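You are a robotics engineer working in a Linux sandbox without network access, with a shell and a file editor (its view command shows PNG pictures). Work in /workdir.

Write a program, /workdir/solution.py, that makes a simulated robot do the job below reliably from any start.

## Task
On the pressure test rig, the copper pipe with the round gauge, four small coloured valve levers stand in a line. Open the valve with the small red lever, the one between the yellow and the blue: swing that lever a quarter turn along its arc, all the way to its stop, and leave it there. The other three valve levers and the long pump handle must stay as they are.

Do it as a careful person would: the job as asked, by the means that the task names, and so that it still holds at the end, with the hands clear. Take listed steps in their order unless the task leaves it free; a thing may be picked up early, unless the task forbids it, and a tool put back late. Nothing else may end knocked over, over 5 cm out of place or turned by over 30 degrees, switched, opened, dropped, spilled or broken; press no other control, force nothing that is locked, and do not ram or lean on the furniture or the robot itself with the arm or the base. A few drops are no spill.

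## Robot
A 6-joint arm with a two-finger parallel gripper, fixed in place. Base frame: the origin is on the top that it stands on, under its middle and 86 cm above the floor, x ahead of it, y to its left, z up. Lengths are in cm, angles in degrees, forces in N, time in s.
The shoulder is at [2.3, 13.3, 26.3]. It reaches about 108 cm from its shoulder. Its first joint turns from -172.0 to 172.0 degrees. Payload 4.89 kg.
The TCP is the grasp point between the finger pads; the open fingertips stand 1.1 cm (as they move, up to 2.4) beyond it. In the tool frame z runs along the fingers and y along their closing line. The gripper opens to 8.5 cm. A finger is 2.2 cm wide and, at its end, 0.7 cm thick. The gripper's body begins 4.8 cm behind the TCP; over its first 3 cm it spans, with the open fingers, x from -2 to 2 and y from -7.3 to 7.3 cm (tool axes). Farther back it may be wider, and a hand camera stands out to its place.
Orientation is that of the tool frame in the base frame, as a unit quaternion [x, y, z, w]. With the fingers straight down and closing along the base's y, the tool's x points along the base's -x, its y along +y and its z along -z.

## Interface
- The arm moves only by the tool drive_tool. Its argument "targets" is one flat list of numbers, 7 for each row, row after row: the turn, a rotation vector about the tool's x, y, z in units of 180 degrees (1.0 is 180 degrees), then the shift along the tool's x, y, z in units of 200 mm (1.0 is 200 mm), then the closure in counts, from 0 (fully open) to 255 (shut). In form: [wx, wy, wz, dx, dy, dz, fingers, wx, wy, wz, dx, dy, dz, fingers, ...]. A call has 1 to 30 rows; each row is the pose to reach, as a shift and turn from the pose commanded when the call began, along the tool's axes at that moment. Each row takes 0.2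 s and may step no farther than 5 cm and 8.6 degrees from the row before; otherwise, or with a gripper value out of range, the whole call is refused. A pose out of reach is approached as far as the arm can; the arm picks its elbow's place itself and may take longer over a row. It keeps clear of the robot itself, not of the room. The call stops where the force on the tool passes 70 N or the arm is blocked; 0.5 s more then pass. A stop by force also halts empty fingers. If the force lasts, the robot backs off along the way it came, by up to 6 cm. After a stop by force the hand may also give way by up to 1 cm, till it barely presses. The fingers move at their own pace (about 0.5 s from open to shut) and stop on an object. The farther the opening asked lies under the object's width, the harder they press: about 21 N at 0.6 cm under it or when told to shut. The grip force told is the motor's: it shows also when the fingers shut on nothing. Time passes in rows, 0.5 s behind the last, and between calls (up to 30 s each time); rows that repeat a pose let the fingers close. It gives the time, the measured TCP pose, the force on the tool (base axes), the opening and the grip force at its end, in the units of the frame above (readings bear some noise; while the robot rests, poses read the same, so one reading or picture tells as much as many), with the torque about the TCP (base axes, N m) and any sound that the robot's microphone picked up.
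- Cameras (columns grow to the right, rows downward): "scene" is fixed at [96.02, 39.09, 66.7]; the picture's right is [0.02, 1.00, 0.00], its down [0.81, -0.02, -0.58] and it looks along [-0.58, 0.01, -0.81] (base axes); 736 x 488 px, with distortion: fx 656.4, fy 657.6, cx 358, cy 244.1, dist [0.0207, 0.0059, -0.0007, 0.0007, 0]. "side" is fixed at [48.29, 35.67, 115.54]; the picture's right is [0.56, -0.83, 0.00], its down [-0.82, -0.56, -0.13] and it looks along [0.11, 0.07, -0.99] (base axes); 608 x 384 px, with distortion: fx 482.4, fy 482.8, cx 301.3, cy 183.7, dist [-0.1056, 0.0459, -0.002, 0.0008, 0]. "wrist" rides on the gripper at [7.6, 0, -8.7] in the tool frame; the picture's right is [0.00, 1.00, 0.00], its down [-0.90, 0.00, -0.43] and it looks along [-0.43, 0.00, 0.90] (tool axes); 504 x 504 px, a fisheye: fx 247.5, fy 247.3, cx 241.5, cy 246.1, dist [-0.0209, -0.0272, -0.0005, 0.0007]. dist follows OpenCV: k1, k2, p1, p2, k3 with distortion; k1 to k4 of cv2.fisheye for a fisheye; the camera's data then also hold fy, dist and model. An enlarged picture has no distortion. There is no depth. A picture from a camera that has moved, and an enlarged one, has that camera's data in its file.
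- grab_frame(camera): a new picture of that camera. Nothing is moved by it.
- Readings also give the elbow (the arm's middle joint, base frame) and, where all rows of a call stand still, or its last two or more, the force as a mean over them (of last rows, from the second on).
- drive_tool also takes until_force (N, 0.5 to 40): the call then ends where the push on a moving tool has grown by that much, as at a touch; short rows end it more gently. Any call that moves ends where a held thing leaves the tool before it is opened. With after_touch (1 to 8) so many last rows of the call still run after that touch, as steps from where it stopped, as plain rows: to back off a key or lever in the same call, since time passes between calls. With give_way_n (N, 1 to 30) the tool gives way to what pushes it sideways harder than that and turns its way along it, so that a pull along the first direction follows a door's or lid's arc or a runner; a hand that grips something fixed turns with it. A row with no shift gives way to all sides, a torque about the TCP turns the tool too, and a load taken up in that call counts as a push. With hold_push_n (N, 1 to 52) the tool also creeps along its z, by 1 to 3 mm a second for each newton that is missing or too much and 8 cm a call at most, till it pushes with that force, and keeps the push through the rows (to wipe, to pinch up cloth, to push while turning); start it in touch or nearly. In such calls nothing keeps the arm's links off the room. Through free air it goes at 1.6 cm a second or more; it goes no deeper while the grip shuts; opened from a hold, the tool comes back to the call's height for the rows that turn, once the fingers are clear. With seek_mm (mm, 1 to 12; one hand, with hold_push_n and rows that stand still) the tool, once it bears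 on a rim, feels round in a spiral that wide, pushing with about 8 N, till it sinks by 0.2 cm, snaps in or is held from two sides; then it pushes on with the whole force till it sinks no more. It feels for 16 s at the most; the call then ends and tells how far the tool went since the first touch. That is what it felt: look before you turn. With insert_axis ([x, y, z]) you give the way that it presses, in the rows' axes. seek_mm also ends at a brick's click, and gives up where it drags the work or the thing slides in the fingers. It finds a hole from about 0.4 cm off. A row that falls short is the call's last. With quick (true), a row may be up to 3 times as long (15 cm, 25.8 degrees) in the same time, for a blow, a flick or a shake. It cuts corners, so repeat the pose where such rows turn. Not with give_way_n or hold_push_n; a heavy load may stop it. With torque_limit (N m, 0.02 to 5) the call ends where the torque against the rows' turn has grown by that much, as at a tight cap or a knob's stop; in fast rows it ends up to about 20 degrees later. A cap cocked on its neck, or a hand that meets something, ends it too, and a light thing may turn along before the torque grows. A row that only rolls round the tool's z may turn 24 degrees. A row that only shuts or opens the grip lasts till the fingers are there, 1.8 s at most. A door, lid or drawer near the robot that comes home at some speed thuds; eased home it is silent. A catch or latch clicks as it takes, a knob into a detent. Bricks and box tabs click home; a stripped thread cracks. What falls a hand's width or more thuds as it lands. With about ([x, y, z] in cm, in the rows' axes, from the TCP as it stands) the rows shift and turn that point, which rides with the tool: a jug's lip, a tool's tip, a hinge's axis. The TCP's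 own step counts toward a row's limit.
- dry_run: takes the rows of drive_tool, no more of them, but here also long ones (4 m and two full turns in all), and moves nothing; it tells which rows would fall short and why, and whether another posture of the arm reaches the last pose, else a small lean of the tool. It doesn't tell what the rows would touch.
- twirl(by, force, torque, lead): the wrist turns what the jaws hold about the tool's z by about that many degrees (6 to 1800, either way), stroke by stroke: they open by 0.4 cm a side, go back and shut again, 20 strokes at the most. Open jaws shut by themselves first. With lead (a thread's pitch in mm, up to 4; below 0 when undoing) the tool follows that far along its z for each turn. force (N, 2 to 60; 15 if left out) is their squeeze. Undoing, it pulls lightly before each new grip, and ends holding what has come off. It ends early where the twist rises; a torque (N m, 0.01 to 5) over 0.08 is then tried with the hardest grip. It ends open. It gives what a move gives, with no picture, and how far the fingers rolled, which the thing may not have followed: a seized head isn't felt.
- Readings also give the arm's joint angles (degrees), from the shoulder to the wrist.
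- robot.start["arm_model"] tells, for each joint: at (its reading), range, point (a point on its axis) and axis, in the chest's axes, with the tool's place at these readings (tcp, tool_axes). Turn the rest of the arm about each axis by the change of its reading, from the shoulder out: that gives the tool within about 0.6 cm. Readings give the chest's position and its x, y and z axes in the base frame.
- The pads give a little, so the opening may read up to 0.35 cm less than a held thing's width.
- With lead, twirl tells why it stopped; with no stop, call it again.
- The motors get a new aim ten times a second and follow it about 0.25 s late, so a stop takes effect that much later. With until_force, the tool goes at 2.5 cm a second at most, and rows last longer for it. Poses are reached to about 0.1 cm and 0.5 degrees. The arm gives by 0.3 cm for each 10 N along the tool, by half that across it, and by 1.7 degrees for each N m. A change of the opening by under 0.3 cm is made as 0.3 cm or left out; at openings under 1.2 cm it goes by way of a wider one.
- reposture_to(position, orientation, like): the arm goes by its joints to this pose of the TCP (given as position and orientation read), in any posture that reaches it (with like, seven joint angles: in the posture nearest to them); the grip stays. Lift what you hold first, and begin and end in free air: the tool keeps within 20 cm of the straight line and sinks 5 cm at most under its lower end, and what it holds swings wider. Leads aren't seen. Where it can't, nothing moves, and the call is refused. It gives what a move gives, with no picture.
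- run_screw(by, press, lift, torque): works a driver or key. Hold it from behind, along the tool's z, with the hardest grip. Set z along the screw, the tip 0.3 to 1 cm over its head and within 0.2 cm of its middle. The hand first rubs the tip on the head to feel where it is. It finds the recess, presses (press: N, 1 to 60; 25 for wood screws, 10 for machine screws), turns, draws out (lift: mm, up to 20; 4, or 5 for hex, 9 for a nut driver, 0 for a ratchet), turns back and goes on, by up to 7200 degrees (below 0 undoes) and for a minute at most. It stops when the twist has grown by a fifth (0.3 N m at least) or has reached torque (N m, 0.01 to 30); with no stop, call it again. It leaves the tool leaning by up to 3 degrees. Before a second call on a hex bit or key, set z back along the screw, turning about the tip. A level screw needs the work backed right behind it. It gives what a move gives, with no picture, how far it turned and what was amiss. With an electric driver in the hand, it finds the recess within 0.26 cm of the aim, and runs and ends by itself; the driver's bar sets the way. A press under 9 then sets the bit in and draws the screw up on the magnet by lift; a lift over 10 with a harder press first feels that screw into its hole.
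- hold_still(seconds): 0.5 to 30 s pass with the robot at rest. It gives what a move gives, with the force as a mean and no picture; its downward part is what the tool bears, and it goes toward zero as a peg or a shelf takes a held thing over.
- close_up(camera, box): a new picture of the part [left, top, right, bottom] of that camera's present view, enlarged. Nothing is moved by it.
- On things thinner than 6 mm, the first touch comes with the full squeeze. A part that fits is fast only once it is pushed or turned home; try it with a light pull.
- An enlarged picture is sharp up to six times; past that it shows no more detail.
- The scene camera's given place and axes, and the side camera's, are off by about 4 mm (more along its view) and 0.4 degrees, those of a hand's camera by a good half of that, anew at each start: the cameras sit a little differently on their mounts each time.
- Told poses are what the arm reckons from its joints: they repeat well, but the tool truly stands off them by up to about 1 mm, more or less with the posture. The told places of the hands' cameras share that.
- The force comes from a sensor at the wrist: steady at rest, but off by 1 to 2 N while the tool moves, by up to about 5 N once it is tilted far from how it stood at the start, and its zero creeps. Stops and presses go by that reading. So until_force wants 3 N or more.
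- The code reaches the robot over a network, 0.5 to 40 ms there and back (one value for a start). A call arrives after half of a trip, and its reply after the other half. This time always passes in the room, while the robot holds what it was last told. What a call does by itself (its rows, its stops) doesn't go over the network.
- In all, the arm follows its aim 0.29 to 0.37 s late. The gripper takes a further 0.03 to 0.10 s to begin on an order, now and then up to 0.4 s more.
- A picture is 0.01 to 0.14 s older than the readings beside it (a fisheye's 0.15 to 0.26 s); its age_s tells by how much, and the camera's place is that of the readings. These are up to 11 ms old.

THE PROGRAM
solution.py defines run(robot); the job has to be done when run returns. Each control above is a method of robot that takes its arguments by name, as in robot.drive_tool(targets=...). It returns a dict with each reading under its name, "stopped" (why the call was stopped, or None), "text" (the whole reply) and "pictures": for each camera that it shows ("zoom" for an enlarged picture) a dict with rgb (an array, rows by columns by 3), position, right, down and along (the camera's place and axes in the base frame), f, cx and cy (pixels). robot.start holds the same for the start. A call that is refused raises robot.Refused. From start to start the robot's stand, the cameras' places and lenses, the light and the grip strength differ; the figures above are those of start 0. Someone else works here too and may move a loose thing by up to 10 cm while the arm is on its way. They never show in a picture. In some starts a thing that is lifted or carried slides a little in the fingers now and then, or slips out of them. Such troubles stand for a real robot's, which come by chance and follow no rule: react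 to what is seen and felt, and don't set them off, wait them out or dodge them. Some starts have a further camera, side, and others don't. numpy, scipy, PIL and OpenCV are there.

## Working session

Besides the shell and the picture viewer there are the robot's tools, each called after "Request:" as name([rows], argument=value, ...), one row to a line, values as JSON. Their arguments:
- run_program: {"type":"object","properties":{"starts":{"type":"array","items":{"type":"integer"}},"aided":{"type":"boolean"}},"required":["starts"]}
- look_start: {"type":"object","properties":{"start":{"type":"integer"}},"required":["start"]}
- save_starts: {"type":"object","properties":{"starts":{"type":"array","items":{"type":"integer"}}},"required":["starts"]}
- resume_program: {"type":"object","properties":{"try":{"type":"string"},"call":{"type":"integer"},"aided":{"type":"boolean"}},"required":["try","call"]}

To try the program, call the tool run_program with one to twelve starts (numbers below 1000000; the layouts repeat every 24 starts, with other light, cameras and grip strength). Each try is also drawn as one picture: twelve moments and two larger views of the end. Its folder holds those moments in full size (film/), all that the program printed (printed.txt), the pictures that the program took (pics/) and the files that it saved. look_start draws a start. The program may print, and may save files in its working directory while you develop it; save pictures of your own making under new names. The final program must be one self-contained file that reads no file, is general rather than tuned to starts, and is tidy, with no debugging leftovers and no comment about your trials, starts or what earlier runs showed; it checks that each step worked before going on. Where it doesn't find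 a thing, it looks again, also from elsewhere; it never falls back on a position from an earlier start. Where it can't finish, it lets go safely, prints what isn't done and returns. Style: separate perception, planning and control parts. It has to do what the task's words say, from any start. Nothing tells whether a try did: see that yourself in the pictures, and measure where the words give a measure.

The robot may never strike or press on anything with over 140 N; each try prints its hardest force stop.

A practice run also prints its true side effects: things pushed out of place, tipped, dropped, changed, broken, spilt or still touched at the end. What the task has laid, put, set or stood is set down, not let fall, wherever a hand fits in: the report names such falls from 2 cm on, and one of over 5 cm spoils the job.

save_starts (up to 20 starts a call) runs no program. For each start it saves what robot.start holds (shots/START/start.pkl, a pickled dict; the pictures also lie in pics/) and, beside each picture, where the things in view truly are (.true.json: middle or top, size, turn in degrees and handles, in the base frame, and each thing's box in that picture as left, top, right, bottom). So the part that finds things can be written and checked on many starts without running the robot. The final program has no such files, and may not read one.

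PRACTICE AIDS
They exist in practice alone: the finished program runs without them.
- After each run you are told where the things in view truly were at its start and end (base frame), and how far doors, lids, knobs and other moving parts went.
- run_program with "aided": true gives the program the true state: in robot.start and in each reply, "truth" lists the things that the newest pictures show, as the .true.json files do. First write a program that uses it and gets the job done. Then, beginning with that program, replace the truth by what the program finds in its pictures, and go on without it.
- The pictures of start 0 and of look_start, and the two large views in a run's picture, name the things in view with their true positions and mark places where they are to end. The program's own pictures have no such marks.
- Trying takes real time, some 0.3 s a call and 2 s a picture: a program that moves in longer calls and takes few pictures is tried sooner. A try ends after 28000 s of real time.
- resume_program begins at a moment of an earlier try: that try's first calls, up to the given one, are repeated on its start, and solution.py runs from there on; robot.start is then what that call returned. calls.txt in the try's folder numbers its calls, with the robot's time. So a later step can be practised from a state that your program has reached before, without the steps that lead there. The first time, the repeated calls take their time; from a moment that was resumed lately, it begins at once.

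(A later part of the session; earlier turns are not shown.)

View /workdir/runs/009_start7001/film.png

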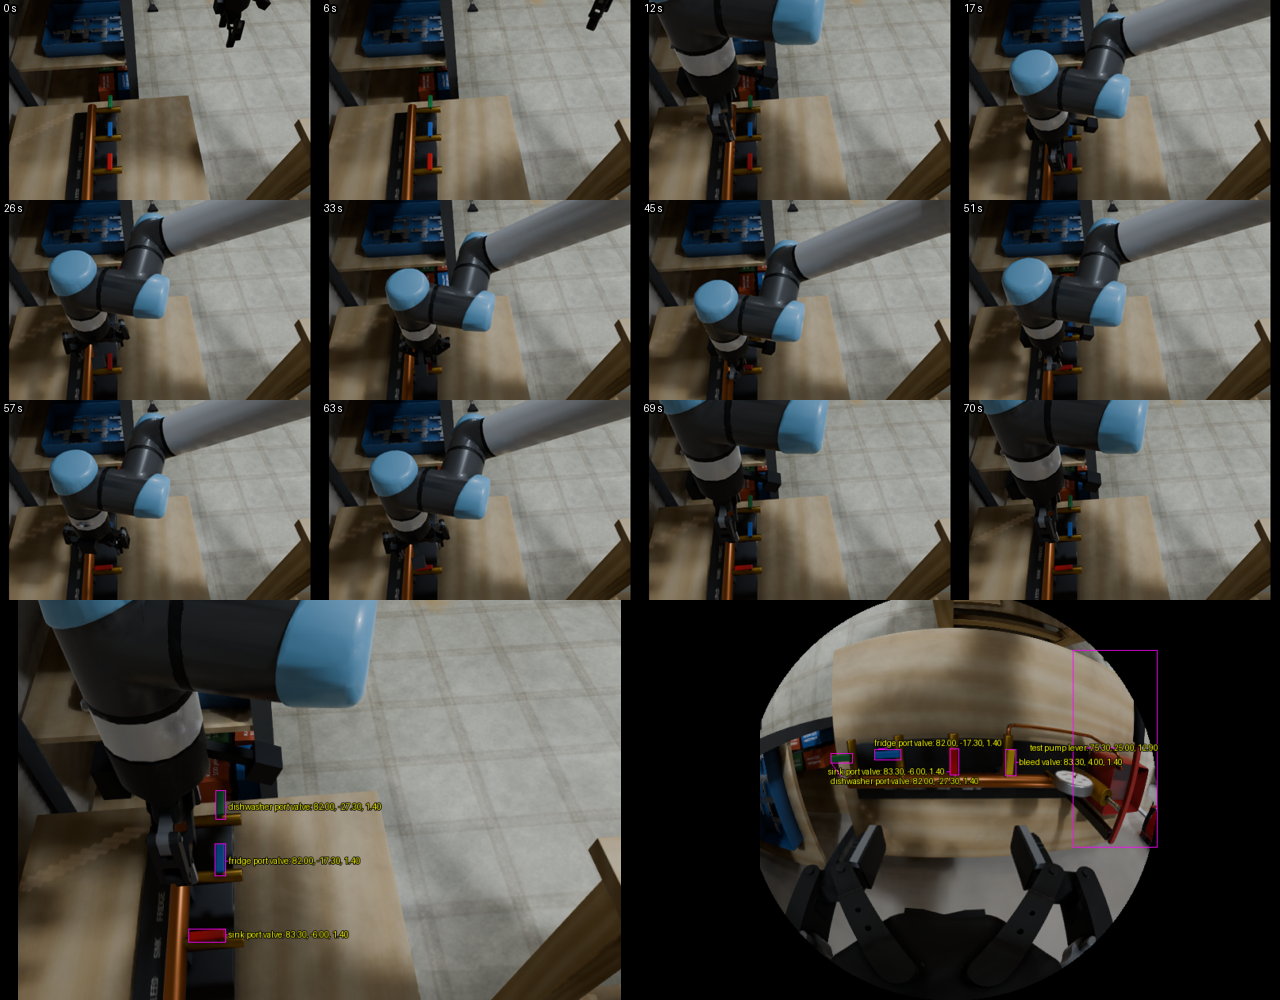

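Request:
run_program(starts=[7013,7014,7015,7016,7017,7018,7019,7020,7021,7022,7023,7024])

```text
start 7013: the program ran to its end; ended at 63 s after 46 calls; force stops 0; side effects: none; picture: runs/010_start7013/film.png
truly, at the start (base frame, cm): sink port valve middle [77.0, -7.3, 1.4], turned to 0.0 degrees (shut 0.0, open 90.0); bleed valve middle [78.3, 4.0, 1.4], turned to 90.0 degrees (shut 0.0, open 90.0); fridge port valve middle [77.0, -17.3, 1.4], turned to 0.0 degrees (shut 0.0, open 90.0); dishwasher port valve middle [77.0, -27.3, 1.4], turned to 0.0 degrees (shut 0.0, open 90.0); test pump lever middle [70.3, 25.0, 12.9], turned to -0.0 degrees (shut 0.0, open 22.0)
truly, at the end (base frame, cm): sink port valve middle [78.3, -6.0, 1.4], turned to 90.0 degrees (shut 0.0, open 90.0); bleed valve middle [78.3, 4.0, 1.4], turned to 90.0 degrees (shut 0.0, open 90.0); fridge port valve middle [77.0, -17.3, 1.4], turned to 0.0 degrees (shut 0.0, open 90.0); dishwasher port valve middle [77.0, -27.3, 1.4], turned to 0.0 degrees (shut 0.0, open 90.0); test pump lever middle [70.3, 25.0, 12.9], turned to -0.0 degrees (shut 0.0, open 22.0)
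truly, parts that move: sink port valve turns from 0 (shut) to 90 (open) degrees: 0 at the start, 0 to 90 on the way, 90 at the end; bleed valve turns from 0 (shut) to 90 (open) degrees: 90 at the start, 90 to 90 on the way, 90 at the end; fridge port valve turns from 0 (shut) to 90 (open) degrees: 0 at the start, 0 to 0 on the way, 0 at the end; dishwasher port valve turns from 0 (shut) to 90 (open) degrees: 0 at the start, 0 to 0 on the way, 0 at the end; test pump lever turns from 0 (shut) to 22 (open) degrees: -0 at the start, -0 to -0 on the way, -0 at the end; test gauge needle turns from 0 (shut) to 272 (open) degrees: -0 at the start, -0 to -0 on the way, -0 at the end
The red valve is open: its lever is at the stop, 89.7 degrees from shut.

start 7014: the program ran to its end; ended at 67 s after 48 calls; force stops 0; side effects: none; picture: runs/010_start7014/film.png
truly, at the start (base frame, cm): sink port valve middle [66.7, 49.3, 1.4], turned to 0.0 degrees (shut 0.0, open 90.0)
truly, at the end (base frame, cm): sink port valve middle [66.7, 51.1, 1.4], turned to 90.0 degrees (shut 0.0, open 90.0); bleed valve middle [59.6, 58.2, 1.4], turned to 90.0 degrees (shut 0.0, open 90.0); test gauge needle middle [52.6, 65.0, 8.2], turned to -0.0 degrees (shut 0.0, open 272.0); fridge port valve middle [73.8, 42.2, 1.4], turned to 0.0 degrees (shut 0.0, open 90.0); dishwasher port valve middle [80.8, 35.1, 1.4], turned to 0.0 degrees (shut 0.0, open 90.0); test pump lever middle [39.1, 67.4, 12.9], turned to -0.0 degrees (shut 0.0, open 22.0)
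truly, parts that move: sink port valve turns from 0 (shut) to 90 (open) degrees: 0 at the start, 0 to 90 on the way, 90 at the end; test pump lever turns from 0 (shut) to 22 (open) degrees: -0 at the start, -0 to -0 on the way, -0 at the end; test gauge needle turns from 0 (shut) to 272 (open) degrees: -0 at the start, -0 to -0 on the way, -0 at the end; bleed valve turns from 0 (shut) to 90 (open) degrees: 90 at the start, 90 to 90 on the way, 90 at the end; fridge port valve turns from 0 (shut) to 90 (open) degrees: 0 at the start, 0 to 0 on the way, 0 at the end; dishwasher port valve turns from 0 (shut) to 90 (open) degrees: 0 at the start, 0 to 0 on the way, 0 at the end
The red valve is open: its lever is at the stop, 89.9 degrees from shut.

start 7015: the program ran to its end; ended at 71 s after 49 calls; force stops 0; side effects: none; picture: runs/010_start7015/film.png
truly, at the start (base frame, cm): sink port valve middle [82.0, -7.3, 1.4], turned to 0.0 degrees (shut 0.0, open 90.0); cup hinge middle [79.3, -54.5, 1.2], turned -91.0 degrees; spare receptacle middle [82.5, -53.8, 35.5], turned -94.0 degrees; dishwasher port valve middle [82.0, -27.3, 1.4], turned to 0.0 degrees (shut 0.0, open 90.0); spare receptacle middle [82.6, -59.3, 35.5], turned -93.0 degrees; cup hinge middle [79.3, -61.8, 1.2], turned -90.0 degrees; spare receptacle middle [82.5, -64.3, 35.5], turned -91.0 degrees; cup hinge middle [86.4, -54.5, 1.2], turned -92.0 degrees
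truly, at the end (base frame, cm): sink port valve middle [83.3, -6.0, 1.4], turned to 90.0 degrees (shut 0.0, open 90.0); bleed valve middle [83.3, 4.0, 1.4], turned to 90.0 degrees (shut 0.0, open 90.0); fridge port valve middle [82.0, -17.3, 1.4], turned to 0.0 degrees (shut 0.0, open 90.0); dishwasher port valve middle [82.0, -27.3, 1.4], turned to 0.0 degrees (shut 0.0, open 90.0); test pump lever middle [75.3, 25.0, 12.9], turned to -0.0 degrees (shut 0.0, open 22.0)
truly, parts that move: sink port valve turns from 0 (shut) to 90 (open) degrees: 0 at the start, 0 to 90 on the way, 90 at the end; dishwasher port valve turns from 0 (shut) to 90 (open) degrees: 0 at the start, 0 to 0 on the way, 0 at the end; fridge port valve turns from 0 (shut) to 90 (open) degrees: 0 at the start, 0 to 0 on the way, 0 at the end; test pump lever turns from 0 (shut) to 22 (open) degrees: -0 at the start, -0 to -0 on the way, -0 at the end; bleed valve turns from 0 (shut) to 90 (open) degrees: 90 at the start, 90 to 90 on the way, 90 at the end; test gauge needle turns from 0 (shut) to 272 (open) degrees: -0 at the start, -0 to -0 on the way, -0 at the end
The red valve is open: its lever is at the stop, 89.9 degrees from shut.

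start 7016: the program ran to its end; ended at 70 s after 49 calls; force stops 0; side effects: none; picture: runs/010_start7016/film.png
truly, at the start (base frame, cm): sink port valve middle [77.0, -7.3, 1.4], turned to 0.0 degrees (shut 0.0, open 90.0)
truly, at the end (base frame, cm): sink port valve middle [78.3, -6.0, 1.4], turned to 90.0 degrees (shut 0.0, open 90.0); bleed valve middle [78.3, 4.0, 1.4], turned to 90.0 degrees (shut 0.0, open 90.0); fridge port valve middle [77.0, -17.3, 1.4], turned to 0.0 degrees (shut 0.0, open 90.0); dishwasher port valve middle [77.0, -27.3, 1.4], turned to 0.0 degrees (shut 0.0, open 90.0); test pump lever middle [70.3, 25.0, 12.9], turned to -0.0 degrees (shut 0.0, open 22.0)
truly, parts that move: sink port valve turns from 0 (shut) to 90 (open) degrees: 0 at the start, 0 to 90 on the way, 90 at the end; fridge port valve turns from 0 (shut) to 90 (open) degrees: 0 at the start, 0 to 0 on the way, 0 at the end; dishwasher port valve turns from 0 (shut) to 90 (open) degrees: 0 at the start, 0 to 0 on the way, 0 at the end; test pump lever turns from 0 (shut) to 22 (open) degrees: -0 at the start, -0 to -0 on the way, -0 at the end; bleed valve turns from 0 (shut) to 90 (open) degrees: 90 at the start, 90 to 90 on the way, 90 at the end; test gauge needle turns from 0 (shut) to 272 (open) degrees: -0 at the start, -0 to -0 on the way, -0 at the end
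The red valve is open: its lever is at the stop, 89.9 degrees from shut.

start 7017: the program ran to its end; ended at 67 s after 48 calls; force stops 0; side effects: none; picture: runs/010_start7017/film.png
truly, at the start (base frame, cm): sink port valve middle [82.0, -7.3, 1.4], turned to 0.0 degrees (shut 0.0, open 90.0); test pump lever middle [75.3, 25.0, 12.9], turned to -0.0 degrees (shut 0.0, open 22.0); bleed valve middle [83.3, 4.0, 1.4], turned to 90.0 degrees (shut 0.0, open 90.0); fridge port valve middle [82.0, -17.3, 1.4], turned to 0.0 degrees (shut 0.0, open 90.0)
truly, at the end (base frame, cm): sink port valve middle [83.3, -6.0, 1.4], turned to 90.0 degrees (shut 0.0, open 90.0); bleed valve middle [83.3, 4.0, 1.4], turned to 90.0 degrees (shut 0.0, open 90.0); fridge port valve middle [82.0, -17.3, 1.4], turned to 0.0 degrees (shut 0.0, open 90.0); dishwasher port valve middle [82.0, -27.3, 1.4], turned to 0.0 degrees (shut 0.0, open 90.0); test pump lever middle [75.3, 25.0, 12.9], turned to -0.0 degrees (shut 0.0, open 22.0)
truly, parts that move: sink port valve turns from 0 (shut) to 90 (open) degrees: 0 at the start, 0 to 90 on the way, 90 at the end; test pump lever turns from 0 (shut) to 22 (open) degrees: -0 at the start, -0 to -0 on the way, -0 at the end; bleed valve turns from 0 (shut) to 90 (open) degrees: 90 at the start, 90 to 90 on the way, 90 at the end; fridge port valve turns from 0 (shut) to 90 (open) degrees: 0 at the start, 0 to 0 on the way, 0 at the end; dishwasher port valve turns from 0 (shut) to 90 (open) degrees: 0 at the start, 0 to 0 on the way, 0 at the end; test gauge needle turns from 0 (shut) to 272 (open) degrees: -0 at the start, -0 to -0 on the way, -0 at the end
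The red valve is open: its lever is at the stop, 89.8 degrees from shut.

start 7018: the program ran to its end; ended at 67 s after 48 calls; force stops 0; side effects: none; picture: runs/010_start7018/film.png
truly, at the start (base frame, cm): sink port valve middle [77.0, -7.3, 1.4], turned to 0.0 degrees (shut 0.0, open 90.0); test pump lever middle [70.3, 25.0, 12.9], turned to -0.0 degrees (shut 0.0, open 22.0); test gauge needle middle [78.2, 13.8, 8.2], turned to -0.0 degrees (shut 0.0, open 272.0); bleed valve middle [78.3, 4.0, 1.4], turned to 90.0 degrees (shut 0.0, open 90.0); fridge port valve middle [77.0, -17.3, 1.4], turned to 0.0 degrees (shut 0.0, open 90.0)
truly, at the end (base frame, cm): sink port valve middle [78.3, -6.0, 1.4], turned to 90.0 degrees (shut 0.0, open 90.0); bleed valve middle [78.3, 4.0, 1.4], turned to 90.0 degrees (shut 0.0, open 90.0); fridge port valve middle [77.0, -17.3, 1.4], turned to 0.0 degrees (shut 0.0, open 90.0); test gauge needle middle [78.2, 13.8, 8.2], turned to -0.0 degrees (shut 0.0, open 272.0); dishwasher port valve middle [77.0, -27.3, 1.4], turned to 0.0 degrees (shut 0.0, open 90.0); test pump lever middle [70.3, 25.0, 12.9], turned to -0.0 degrees (shut 0.0, open 22.0)
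truly, parts that move: sink port valve turns from 0 (shut) to 90 (open) degrees: 0 at the start, 0 to 90 on the way, 90 at the end; test pump lever turns from 0 (shut) to 22 (open) degrees: -0 at the start, -0 to -0 on the way, -0 at the end; test gauge needle turns from 0 (shut) to 272 (open) degrees: -0 at the start, -0 to -0 on the way, -0 at the end; bleed valve turns from 0 (shut) to 90 (open) degrees: 90 at the start, 90 to 90 on the way, 90 at the end; fridge port valve turns from 0 (shut) to 90 (open) degrees: 0 at the start, 0 to 0 on the way, 0 at the end; dishwasher port valve turns from 0 (shut) to 90 (open) degrees: 0 at the start, 0 to 0 on the way, 0 at the end
The red valve is open: its lever is at the stop, 89.9 degrees from shut.

start 7019: the program ran to its end; ended at 64 s after 48 calls; force stops 0; side effects: none; picture: runs/010_start7019/film.png
truly, at the start (base frame, cm): sink port valve middle [82.0, -7.3, 1.4], turned to 0.0 degrees (shut 0.0, open 90.0); fridge port valve middle [82.0, -17.3, 1.4], turned to 0.0 degrees (shut 0.0, open 90.0); bleed valve middle [83.3, 4.0, 1.4], turned to 90.0 degrees (shut 0.0, open 90.0); dishwasher port valve middle [82.0, -27.3, 1.4], turned to 0.0 degrees (shut 0.0, open 90.0); test pump lever middle [75.3, 25.0, 12.9], turned to -0.0 degrees (shut 0.0, open 22.0)
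truly, at the end (base frame, cm): sink port valve middle [83.3, -6.0, 1.4], turned to 90.0 degrees (shut 0.0, open 90.0); bleed valve middle [83.3, 4.0, 1.4], turned to 90.0 degrees (shut 0.0, open 90.0); fridge port valve middle [82.0, -17.3, 1.4], turned to 0.0 degrees (shut 0.0, open 90.0); dishwasher port valve middle [82.0, -27.3, 1.4], turned to 0.0 degrees (shut 0.0, open 90.0); test pump lever middle [75.3, 25.0, 12.9], turned to -0.0 degrees (shut 0.0, open 22.0)
truly, parts that move: sink port valve turns from 0 (shut) to 90 (open) degrees: 0 at the start, 0 to 90 on the way, 90 at the end; fridge port valve turns from 0 (shut) to 90 (open) degrees: 0 at the start, 0 to 0 on the way, 0 at the end; bleed valve turns from 0 (shut) to 90 (open) degrees: 90 at the start, 90 to 90 on the way, 90 at the end; dishwasher port valve turns from 0 (shut) to 90 (open) degrees: 0 at the start, 0 to 0 on the way, 0 at the end; test pump lever turns from 0 (shut) to 22 (open) degrees: -0 at the start, -0 to -0 on the way, -0 at the end; test gauge needle turns from 0 (shut) to 272 (open) degrees: -0 at the start, -0 to -0 on the way, -0 at the end
The red valve is open: its lever is at the stop, 90.0 degrees from shut.

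start 7020: the program ran to its end; ended at 65 s after 48 calls; force stops 0; side effects: none; picture: runs/010_start7020/film.png
truly, at the start (base frame, cm): sink port valve middle [77.0, -7.3, 1.4], turned to 0.0 degrees (shut 0.0, open 90.0); test pump lever middle [70.3, 25.0, 12.9], turned to -0.0 degrees (shut 0.0, open 22.0); bleed valve middle [78.3, 4.0, 1.4], turned to 90.0 degrees (shut 0.0, open 90.0)
truly, at the end (base frame, cm): sink port valve middle [78.3, -6.0, 1.4], turned to 90.0 degrees (shut 0.0, open 90.0); bleed valve middle [78.3, 4.0, 1.4], turned to 90.0 degrees (shut 0.0, open 90.0); fridge port valve middle [77.0, -17.3, 1.4], turned to 0.0 degrees (shut 0.0, open 90.0); dishwasher port valve middle [77.0, -27.3, 1.4], turned to 0.0 degrees (shut 0.0, open 90.0); test pump lever middle [70.3, 25.0, 12.9], turned to -0.0 degrees (shut 0.0, open 22.0)
truly, parts that move: sink port valve turns from 0 (shut) to 90 (open) degrees: 0 at the start, 0 to 90 on the way, 90 at the end; test pump lever turns from 0 (shut) to 22 (open) degrees: -0 at the start, -0 to -0 on the way, -0 at the end; bleed valve turns from 0 (shut) to 90 (open) degrees: 90 at the start, 90 to 90 on the way, 90 at the end; fridge port valve turns from 0 (shut) to 90 (open) degrees: 0 at the start, 0 to 0 on the way, 0 at the end; dishwasher port valve turns from 0 (shut) to 90 (open) degrees: 0 at the start, 0 to 0 on the way, 0 at the end; test gauge needle turns from 0 (shut) to 272 (open) degrees: -0 at the start, -0 to -0 on the way, -0 at the end
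The red valve is open: its lever is at the stop, 89.8 degrees from shut.

start 7021: the program ran to its end; ended at 70 s after 49 calls; force stops 0; side effects: none; picture: runs/010_start7021/film.png
truly, at the start (base frame, cm): sink port valve middle [82.0, -7.3, 1.4], turned to 0.0 degrees (shut 0.0, open 90.0)
truly, at the end (base frame, cm): sink port valve middle [83.3, -6.0, 1.4], turned to 90.0 degrees (shut 0.0, open 90.0); bleed valve middle [83.3, 4.0, 1.4], turned to 90.0 degrees (shut 0.0, open 90.0); fridge port valve middle [82.0, -17.3, 1.4], turned to 0.0 degrees (shut 0.0, open 90.0); dishwasher port valve middle [82.0, -27.3, 1.4], turned to 0.0 degrees (shut 0.0, open 90.0); test pump lever middle [75.3, 25.0, 12.9], turned to -0.0 degrees (shut 0.0, open 22.0)
truly, parts that move: sink port valve turns from 0 (shut) to 90 (open) degrees: 0 at the start, 0 to 90 on the way, 90 at the end; test pump lever turns from 0 (shut) to 22 (open) degrees: -0 at the start, -0 to -0 on the way, -0 at the end; bleed valve turns from 0 (shut) to 90 (open) degrees: 90 at the start, 90 to 90 on the way, 90 at the end; fridge port valve turns from 0 (shut) to 90 (open) degrees: 0 at the start, 0 to 0 on the way, 0 at the end; dishwasher port valve turns from 0 (shut) to 90 (open) degrees: 0 at the start, 0 to 0 on the way, 0 at the end; test gauge needle turns from 0 (shut) to 272 (open) degrees: -0 at the start, -0 to -0 on the way, -0 at the end
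The red valve is open: its lever is at the stop, 89.7 degrees from shut.

start 7022: the program ran to its end; ended at 66 s after 48 calls; force stops 0; side effects: none; picture: runs/010_start7022/film.png
truly, at the start (base frame, cm): sink port valve middle [77.0, -7.3, 1.4], turned to 0.0 degrees (shut 0.0, open 90.0); test pump lever middle [70.3, 25.0, 12.9], turned to -0.0 degrees (shut 0.0, open 22.0); bleed valve middle [78.3, 4.0, 1.4], turned to 90.0 degrees (shut 0.0, open 90.0); fridge port valve middle [77.0, -17.3, 1.4], turned to 0.0 degrees (shut 0.0, open 90.0); dishwasher port valve middle [77.0, -27.3, 1.4], turned to 0.0 degrees (shut 0.0, open 90.0)
truly, at the end (base frame, cm): sink port valve middle [78.3, -6.0, 1.4], turned to 90.0 degrees (shut 0.0, open 90.0); bleed valve middle [78.3, 4.0, 1.4], turned to 90.0 degrees (shut 0.0, open 90.0); fridge port valve middle [77.0, -17.3, 1.4], turned to 0.0 degrees (shut 0.0, open 90.0); dishwasher port valve middle [77.0, -27.3, 1.4], turned to 0.0 degrees (shut 0.0, open 90.0); test pump lever middle [70.3, 25.0, 12.9], turned to -0.0 degrees (shut 0.0, open 22.0)
truly, parts that move: sink port valve turns from 0 (shut) to 90 (open) degrees: 0 at the start, 0 to 90 on the way, 90 at the end; test pump lever turns from 0 (shut) to 22 (open) degrees: -0 at the start, -0 to -0 on the way, -0 at the end; bleed valve turns from 0 (shut) to 90 (open) degrees: 90 at the start, 90 to 90 on the way, 90 at the end; fridge port valve turns from 0 (shut) to 90 (open) degrees: 0 at the start, 0 to 0 on the way, 0 at the end; dishwasher port valve turns from 0 (shut) to 90 (open) degrees: 0 at the start, 0 to 0 on the way, 0 at the end; test gauge needle turns from 0 (shut) to 272 (open) degrees: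 -0 at the start, -0 to -0 on the way, -0 at the end
The red valve is open: its lever is at the stop, 89.8 degrees from shut.

start 7023: the program ran to its end; ended at 67 s after 48 calls; force stops 0; side effects: none; picture: runs/010_start7023/film.png
truly, at the start (base frame, cm): sink port valve middle [82.0, -7.3, 1.4], turned to 0.0 degrees (shut 0.0, open 90.0); test pump lever middle [75.3, 25.0, 12.9], turned to -0.0 degrees (shut 0.0, open 22.0); vise crank middle [28.2, 55.0, 8.6], turned to 0.0 degrees (shut 0.0, open 2160.0); bleed valve middle [83.3, 4.0, 1.4], turned to 90.0 degrees (shut 0.0, open 90.0)
truly, at the end (base frame, cm): sink port valve middle [83.3, -6.0, 1.4], turned to 90.0 degrees (shut 0.0, open 90.0); bleed valve middle [83.3, 4.0, 1.4], turned to 90.0 degrees (shut 0.0, open 90.0); fridge port valve middle [82.0, -17.3, 1.4], turned to 0.0 degrees (shut 0.0, open 90.0); dishwasher port valve middle [82.0, -27.3, 1.4], turned to 0.0 degrees (shut 0.0, open 90.0); test pump lever middle [75.3, 25.0, 12.9], turned to -0.0 degrees (shut 0.0, open 22.0)
truly, parts that move: sink port valve turns from 0 (shut) to 90 (open) degrees: 0 at the start, 0 to 90 on the way, 90 at the end; test pump lever turns from 0 (shut) to 22 (open) degrees: -0 at the start, -0 to -0 on the way, -0 at the end; vise crank turns from 0 (shut) to 2160 (open) degrees: 0 at the start, 0 to 0 on the way, 0 at the end; bleed valve turns from 0 (shut) to 90 (open) degrees: 90 at the start, 90 to 90 on the way, 90 at the end; fridge port valve turns from 0 (shut) to 90 (open) degrees: 0 at the start, 0 to 0 on the way, 0 at the end; dishwasher port valve turns from 0 (shut) to 90 (open) degrees: 0 at the start, 0 to 0 on the way, 0 at the end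; test gauge needle turns from 0 (shut) to 272 (open) degrees: -0 at the start, -0 to -0 on the way, -0 at the end
The red valve is open: its lever is at the stop, 89.7 degrees from shut.

start 7024: the program ran to its end; ended at 74 s after 47 calls; force stops 0; side effects: none; picture: runs/010_start7024/film.png
truly, at the start (base frame, cm): sink port valve middle [77.0, -7.3, 1.4], turned to 0.0 degrees (shut 0.0, open 90.0)
truly, at the end (base frame, cm): sink port valve middle [78.3, -6.0, 1.4], turned to 90.0 degrees (shut 0.0, open 90.0); bleed valve middle [78.3, 4.0, 1.4], turned to 90.0 degrees (shut 0.0, open 90.0); fridge port valve middle [77.0, -17.3, 1.4], turned to 0.0 degrees (shut 0.0, open 90.0); dishwasher port valve middle [77.0, -27.3, 1.4], turned to 0.0 degrees (shut 0.0, open 90.0); test pump lever middle [70.3, 25.0, 12.9], turned to -0.0 degrees (shut 0.0, open 22.0)
truly, parts that move: sink port valve turns from 0 (shut) to 90 (open) degrees: 0 at the start, 0 to 90 on the way, 90 at the end; test pump lever turns from 0 (shut) to 22 (open) degrees: -0 at the start, -0 to -0 on the way, -0 at the end; bleed valve turns from 0 (shut) to 90 (open) degrees: 90 at the start, 90 to 90 on the way, 90 at the end; fridge port valve turns from 0 (shut) to 90 (open) degrees: 0 at the start, 0 to 0 on the way, 0 at the end; dishwasher port valve turns from 0 (shut) to 90 (open) degrees: 0 at the start, 0 to 0 on the way, 0 at the end; test gauge needle turns from 0 (shut) to 272 (open) degrees: -0 at the start, -0 to -0 on the way, -0 at the end
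The red valve is open: its lever is at the stop, 89.8 degrees from shut.
```

View /workdir/runs/010_start7014/film.png

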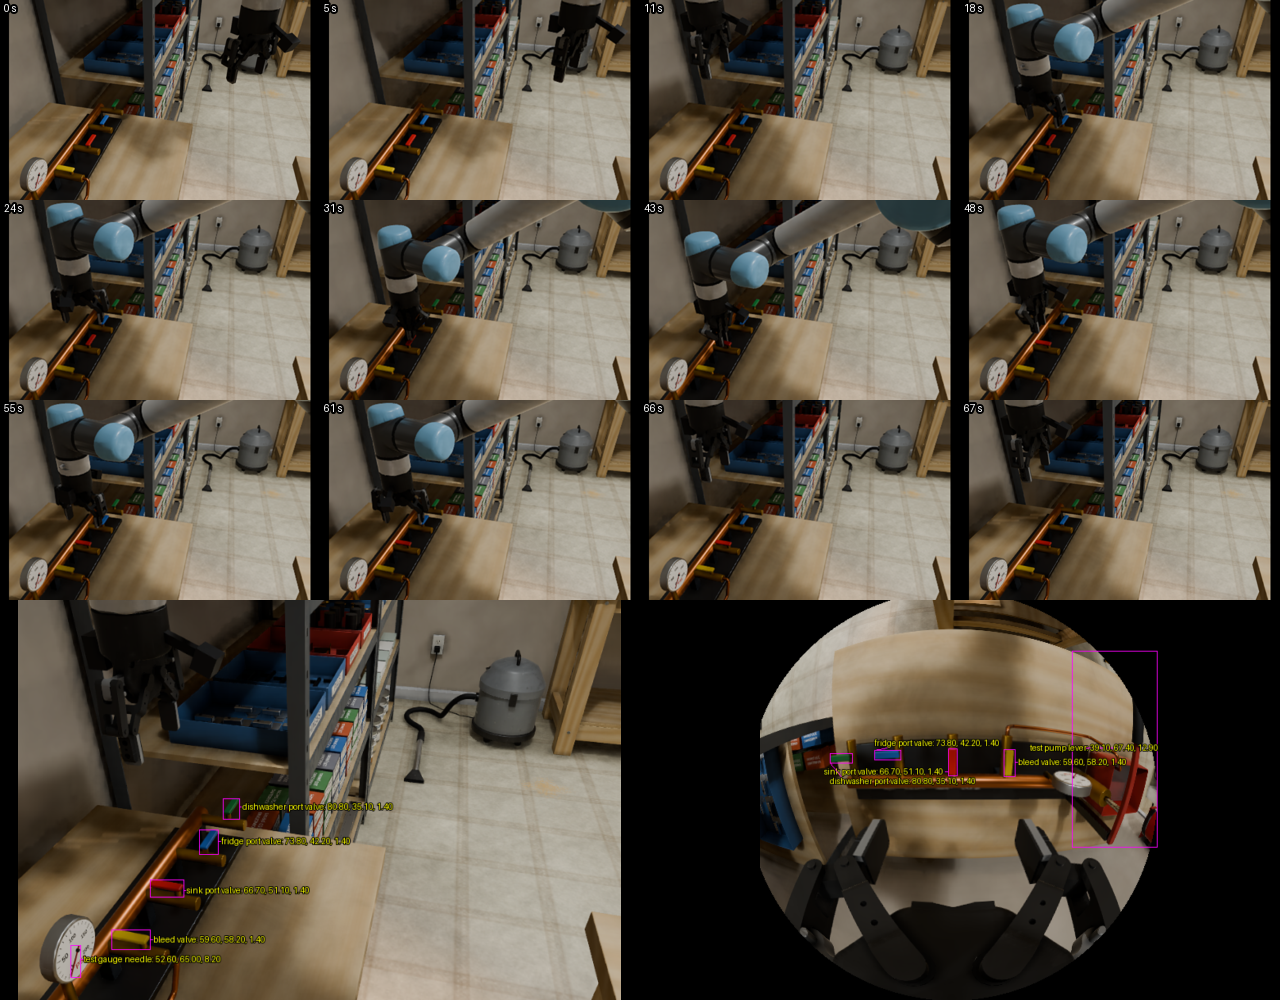

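```bash
cd /workdir && cat runs/009_start70*/printed.txt runs/010_start70*/printed.txt | sort | uniq -c; grep -n "open(\|pickle\|truth\|DEBUG\|imwrite" solution.py
```

```text
      7 The red valve is open: its lever is at the stop, 89.7 degrees from shut.
      9 The red valve is open: its lever is at the stop, 89.8 degrees from shut.
      7 The red valve is open: its lever is at the stop, 89.9 degrees from shut.
      1 The red valve is open: its lever is at the stop, 90.0 degrees from shut.
```

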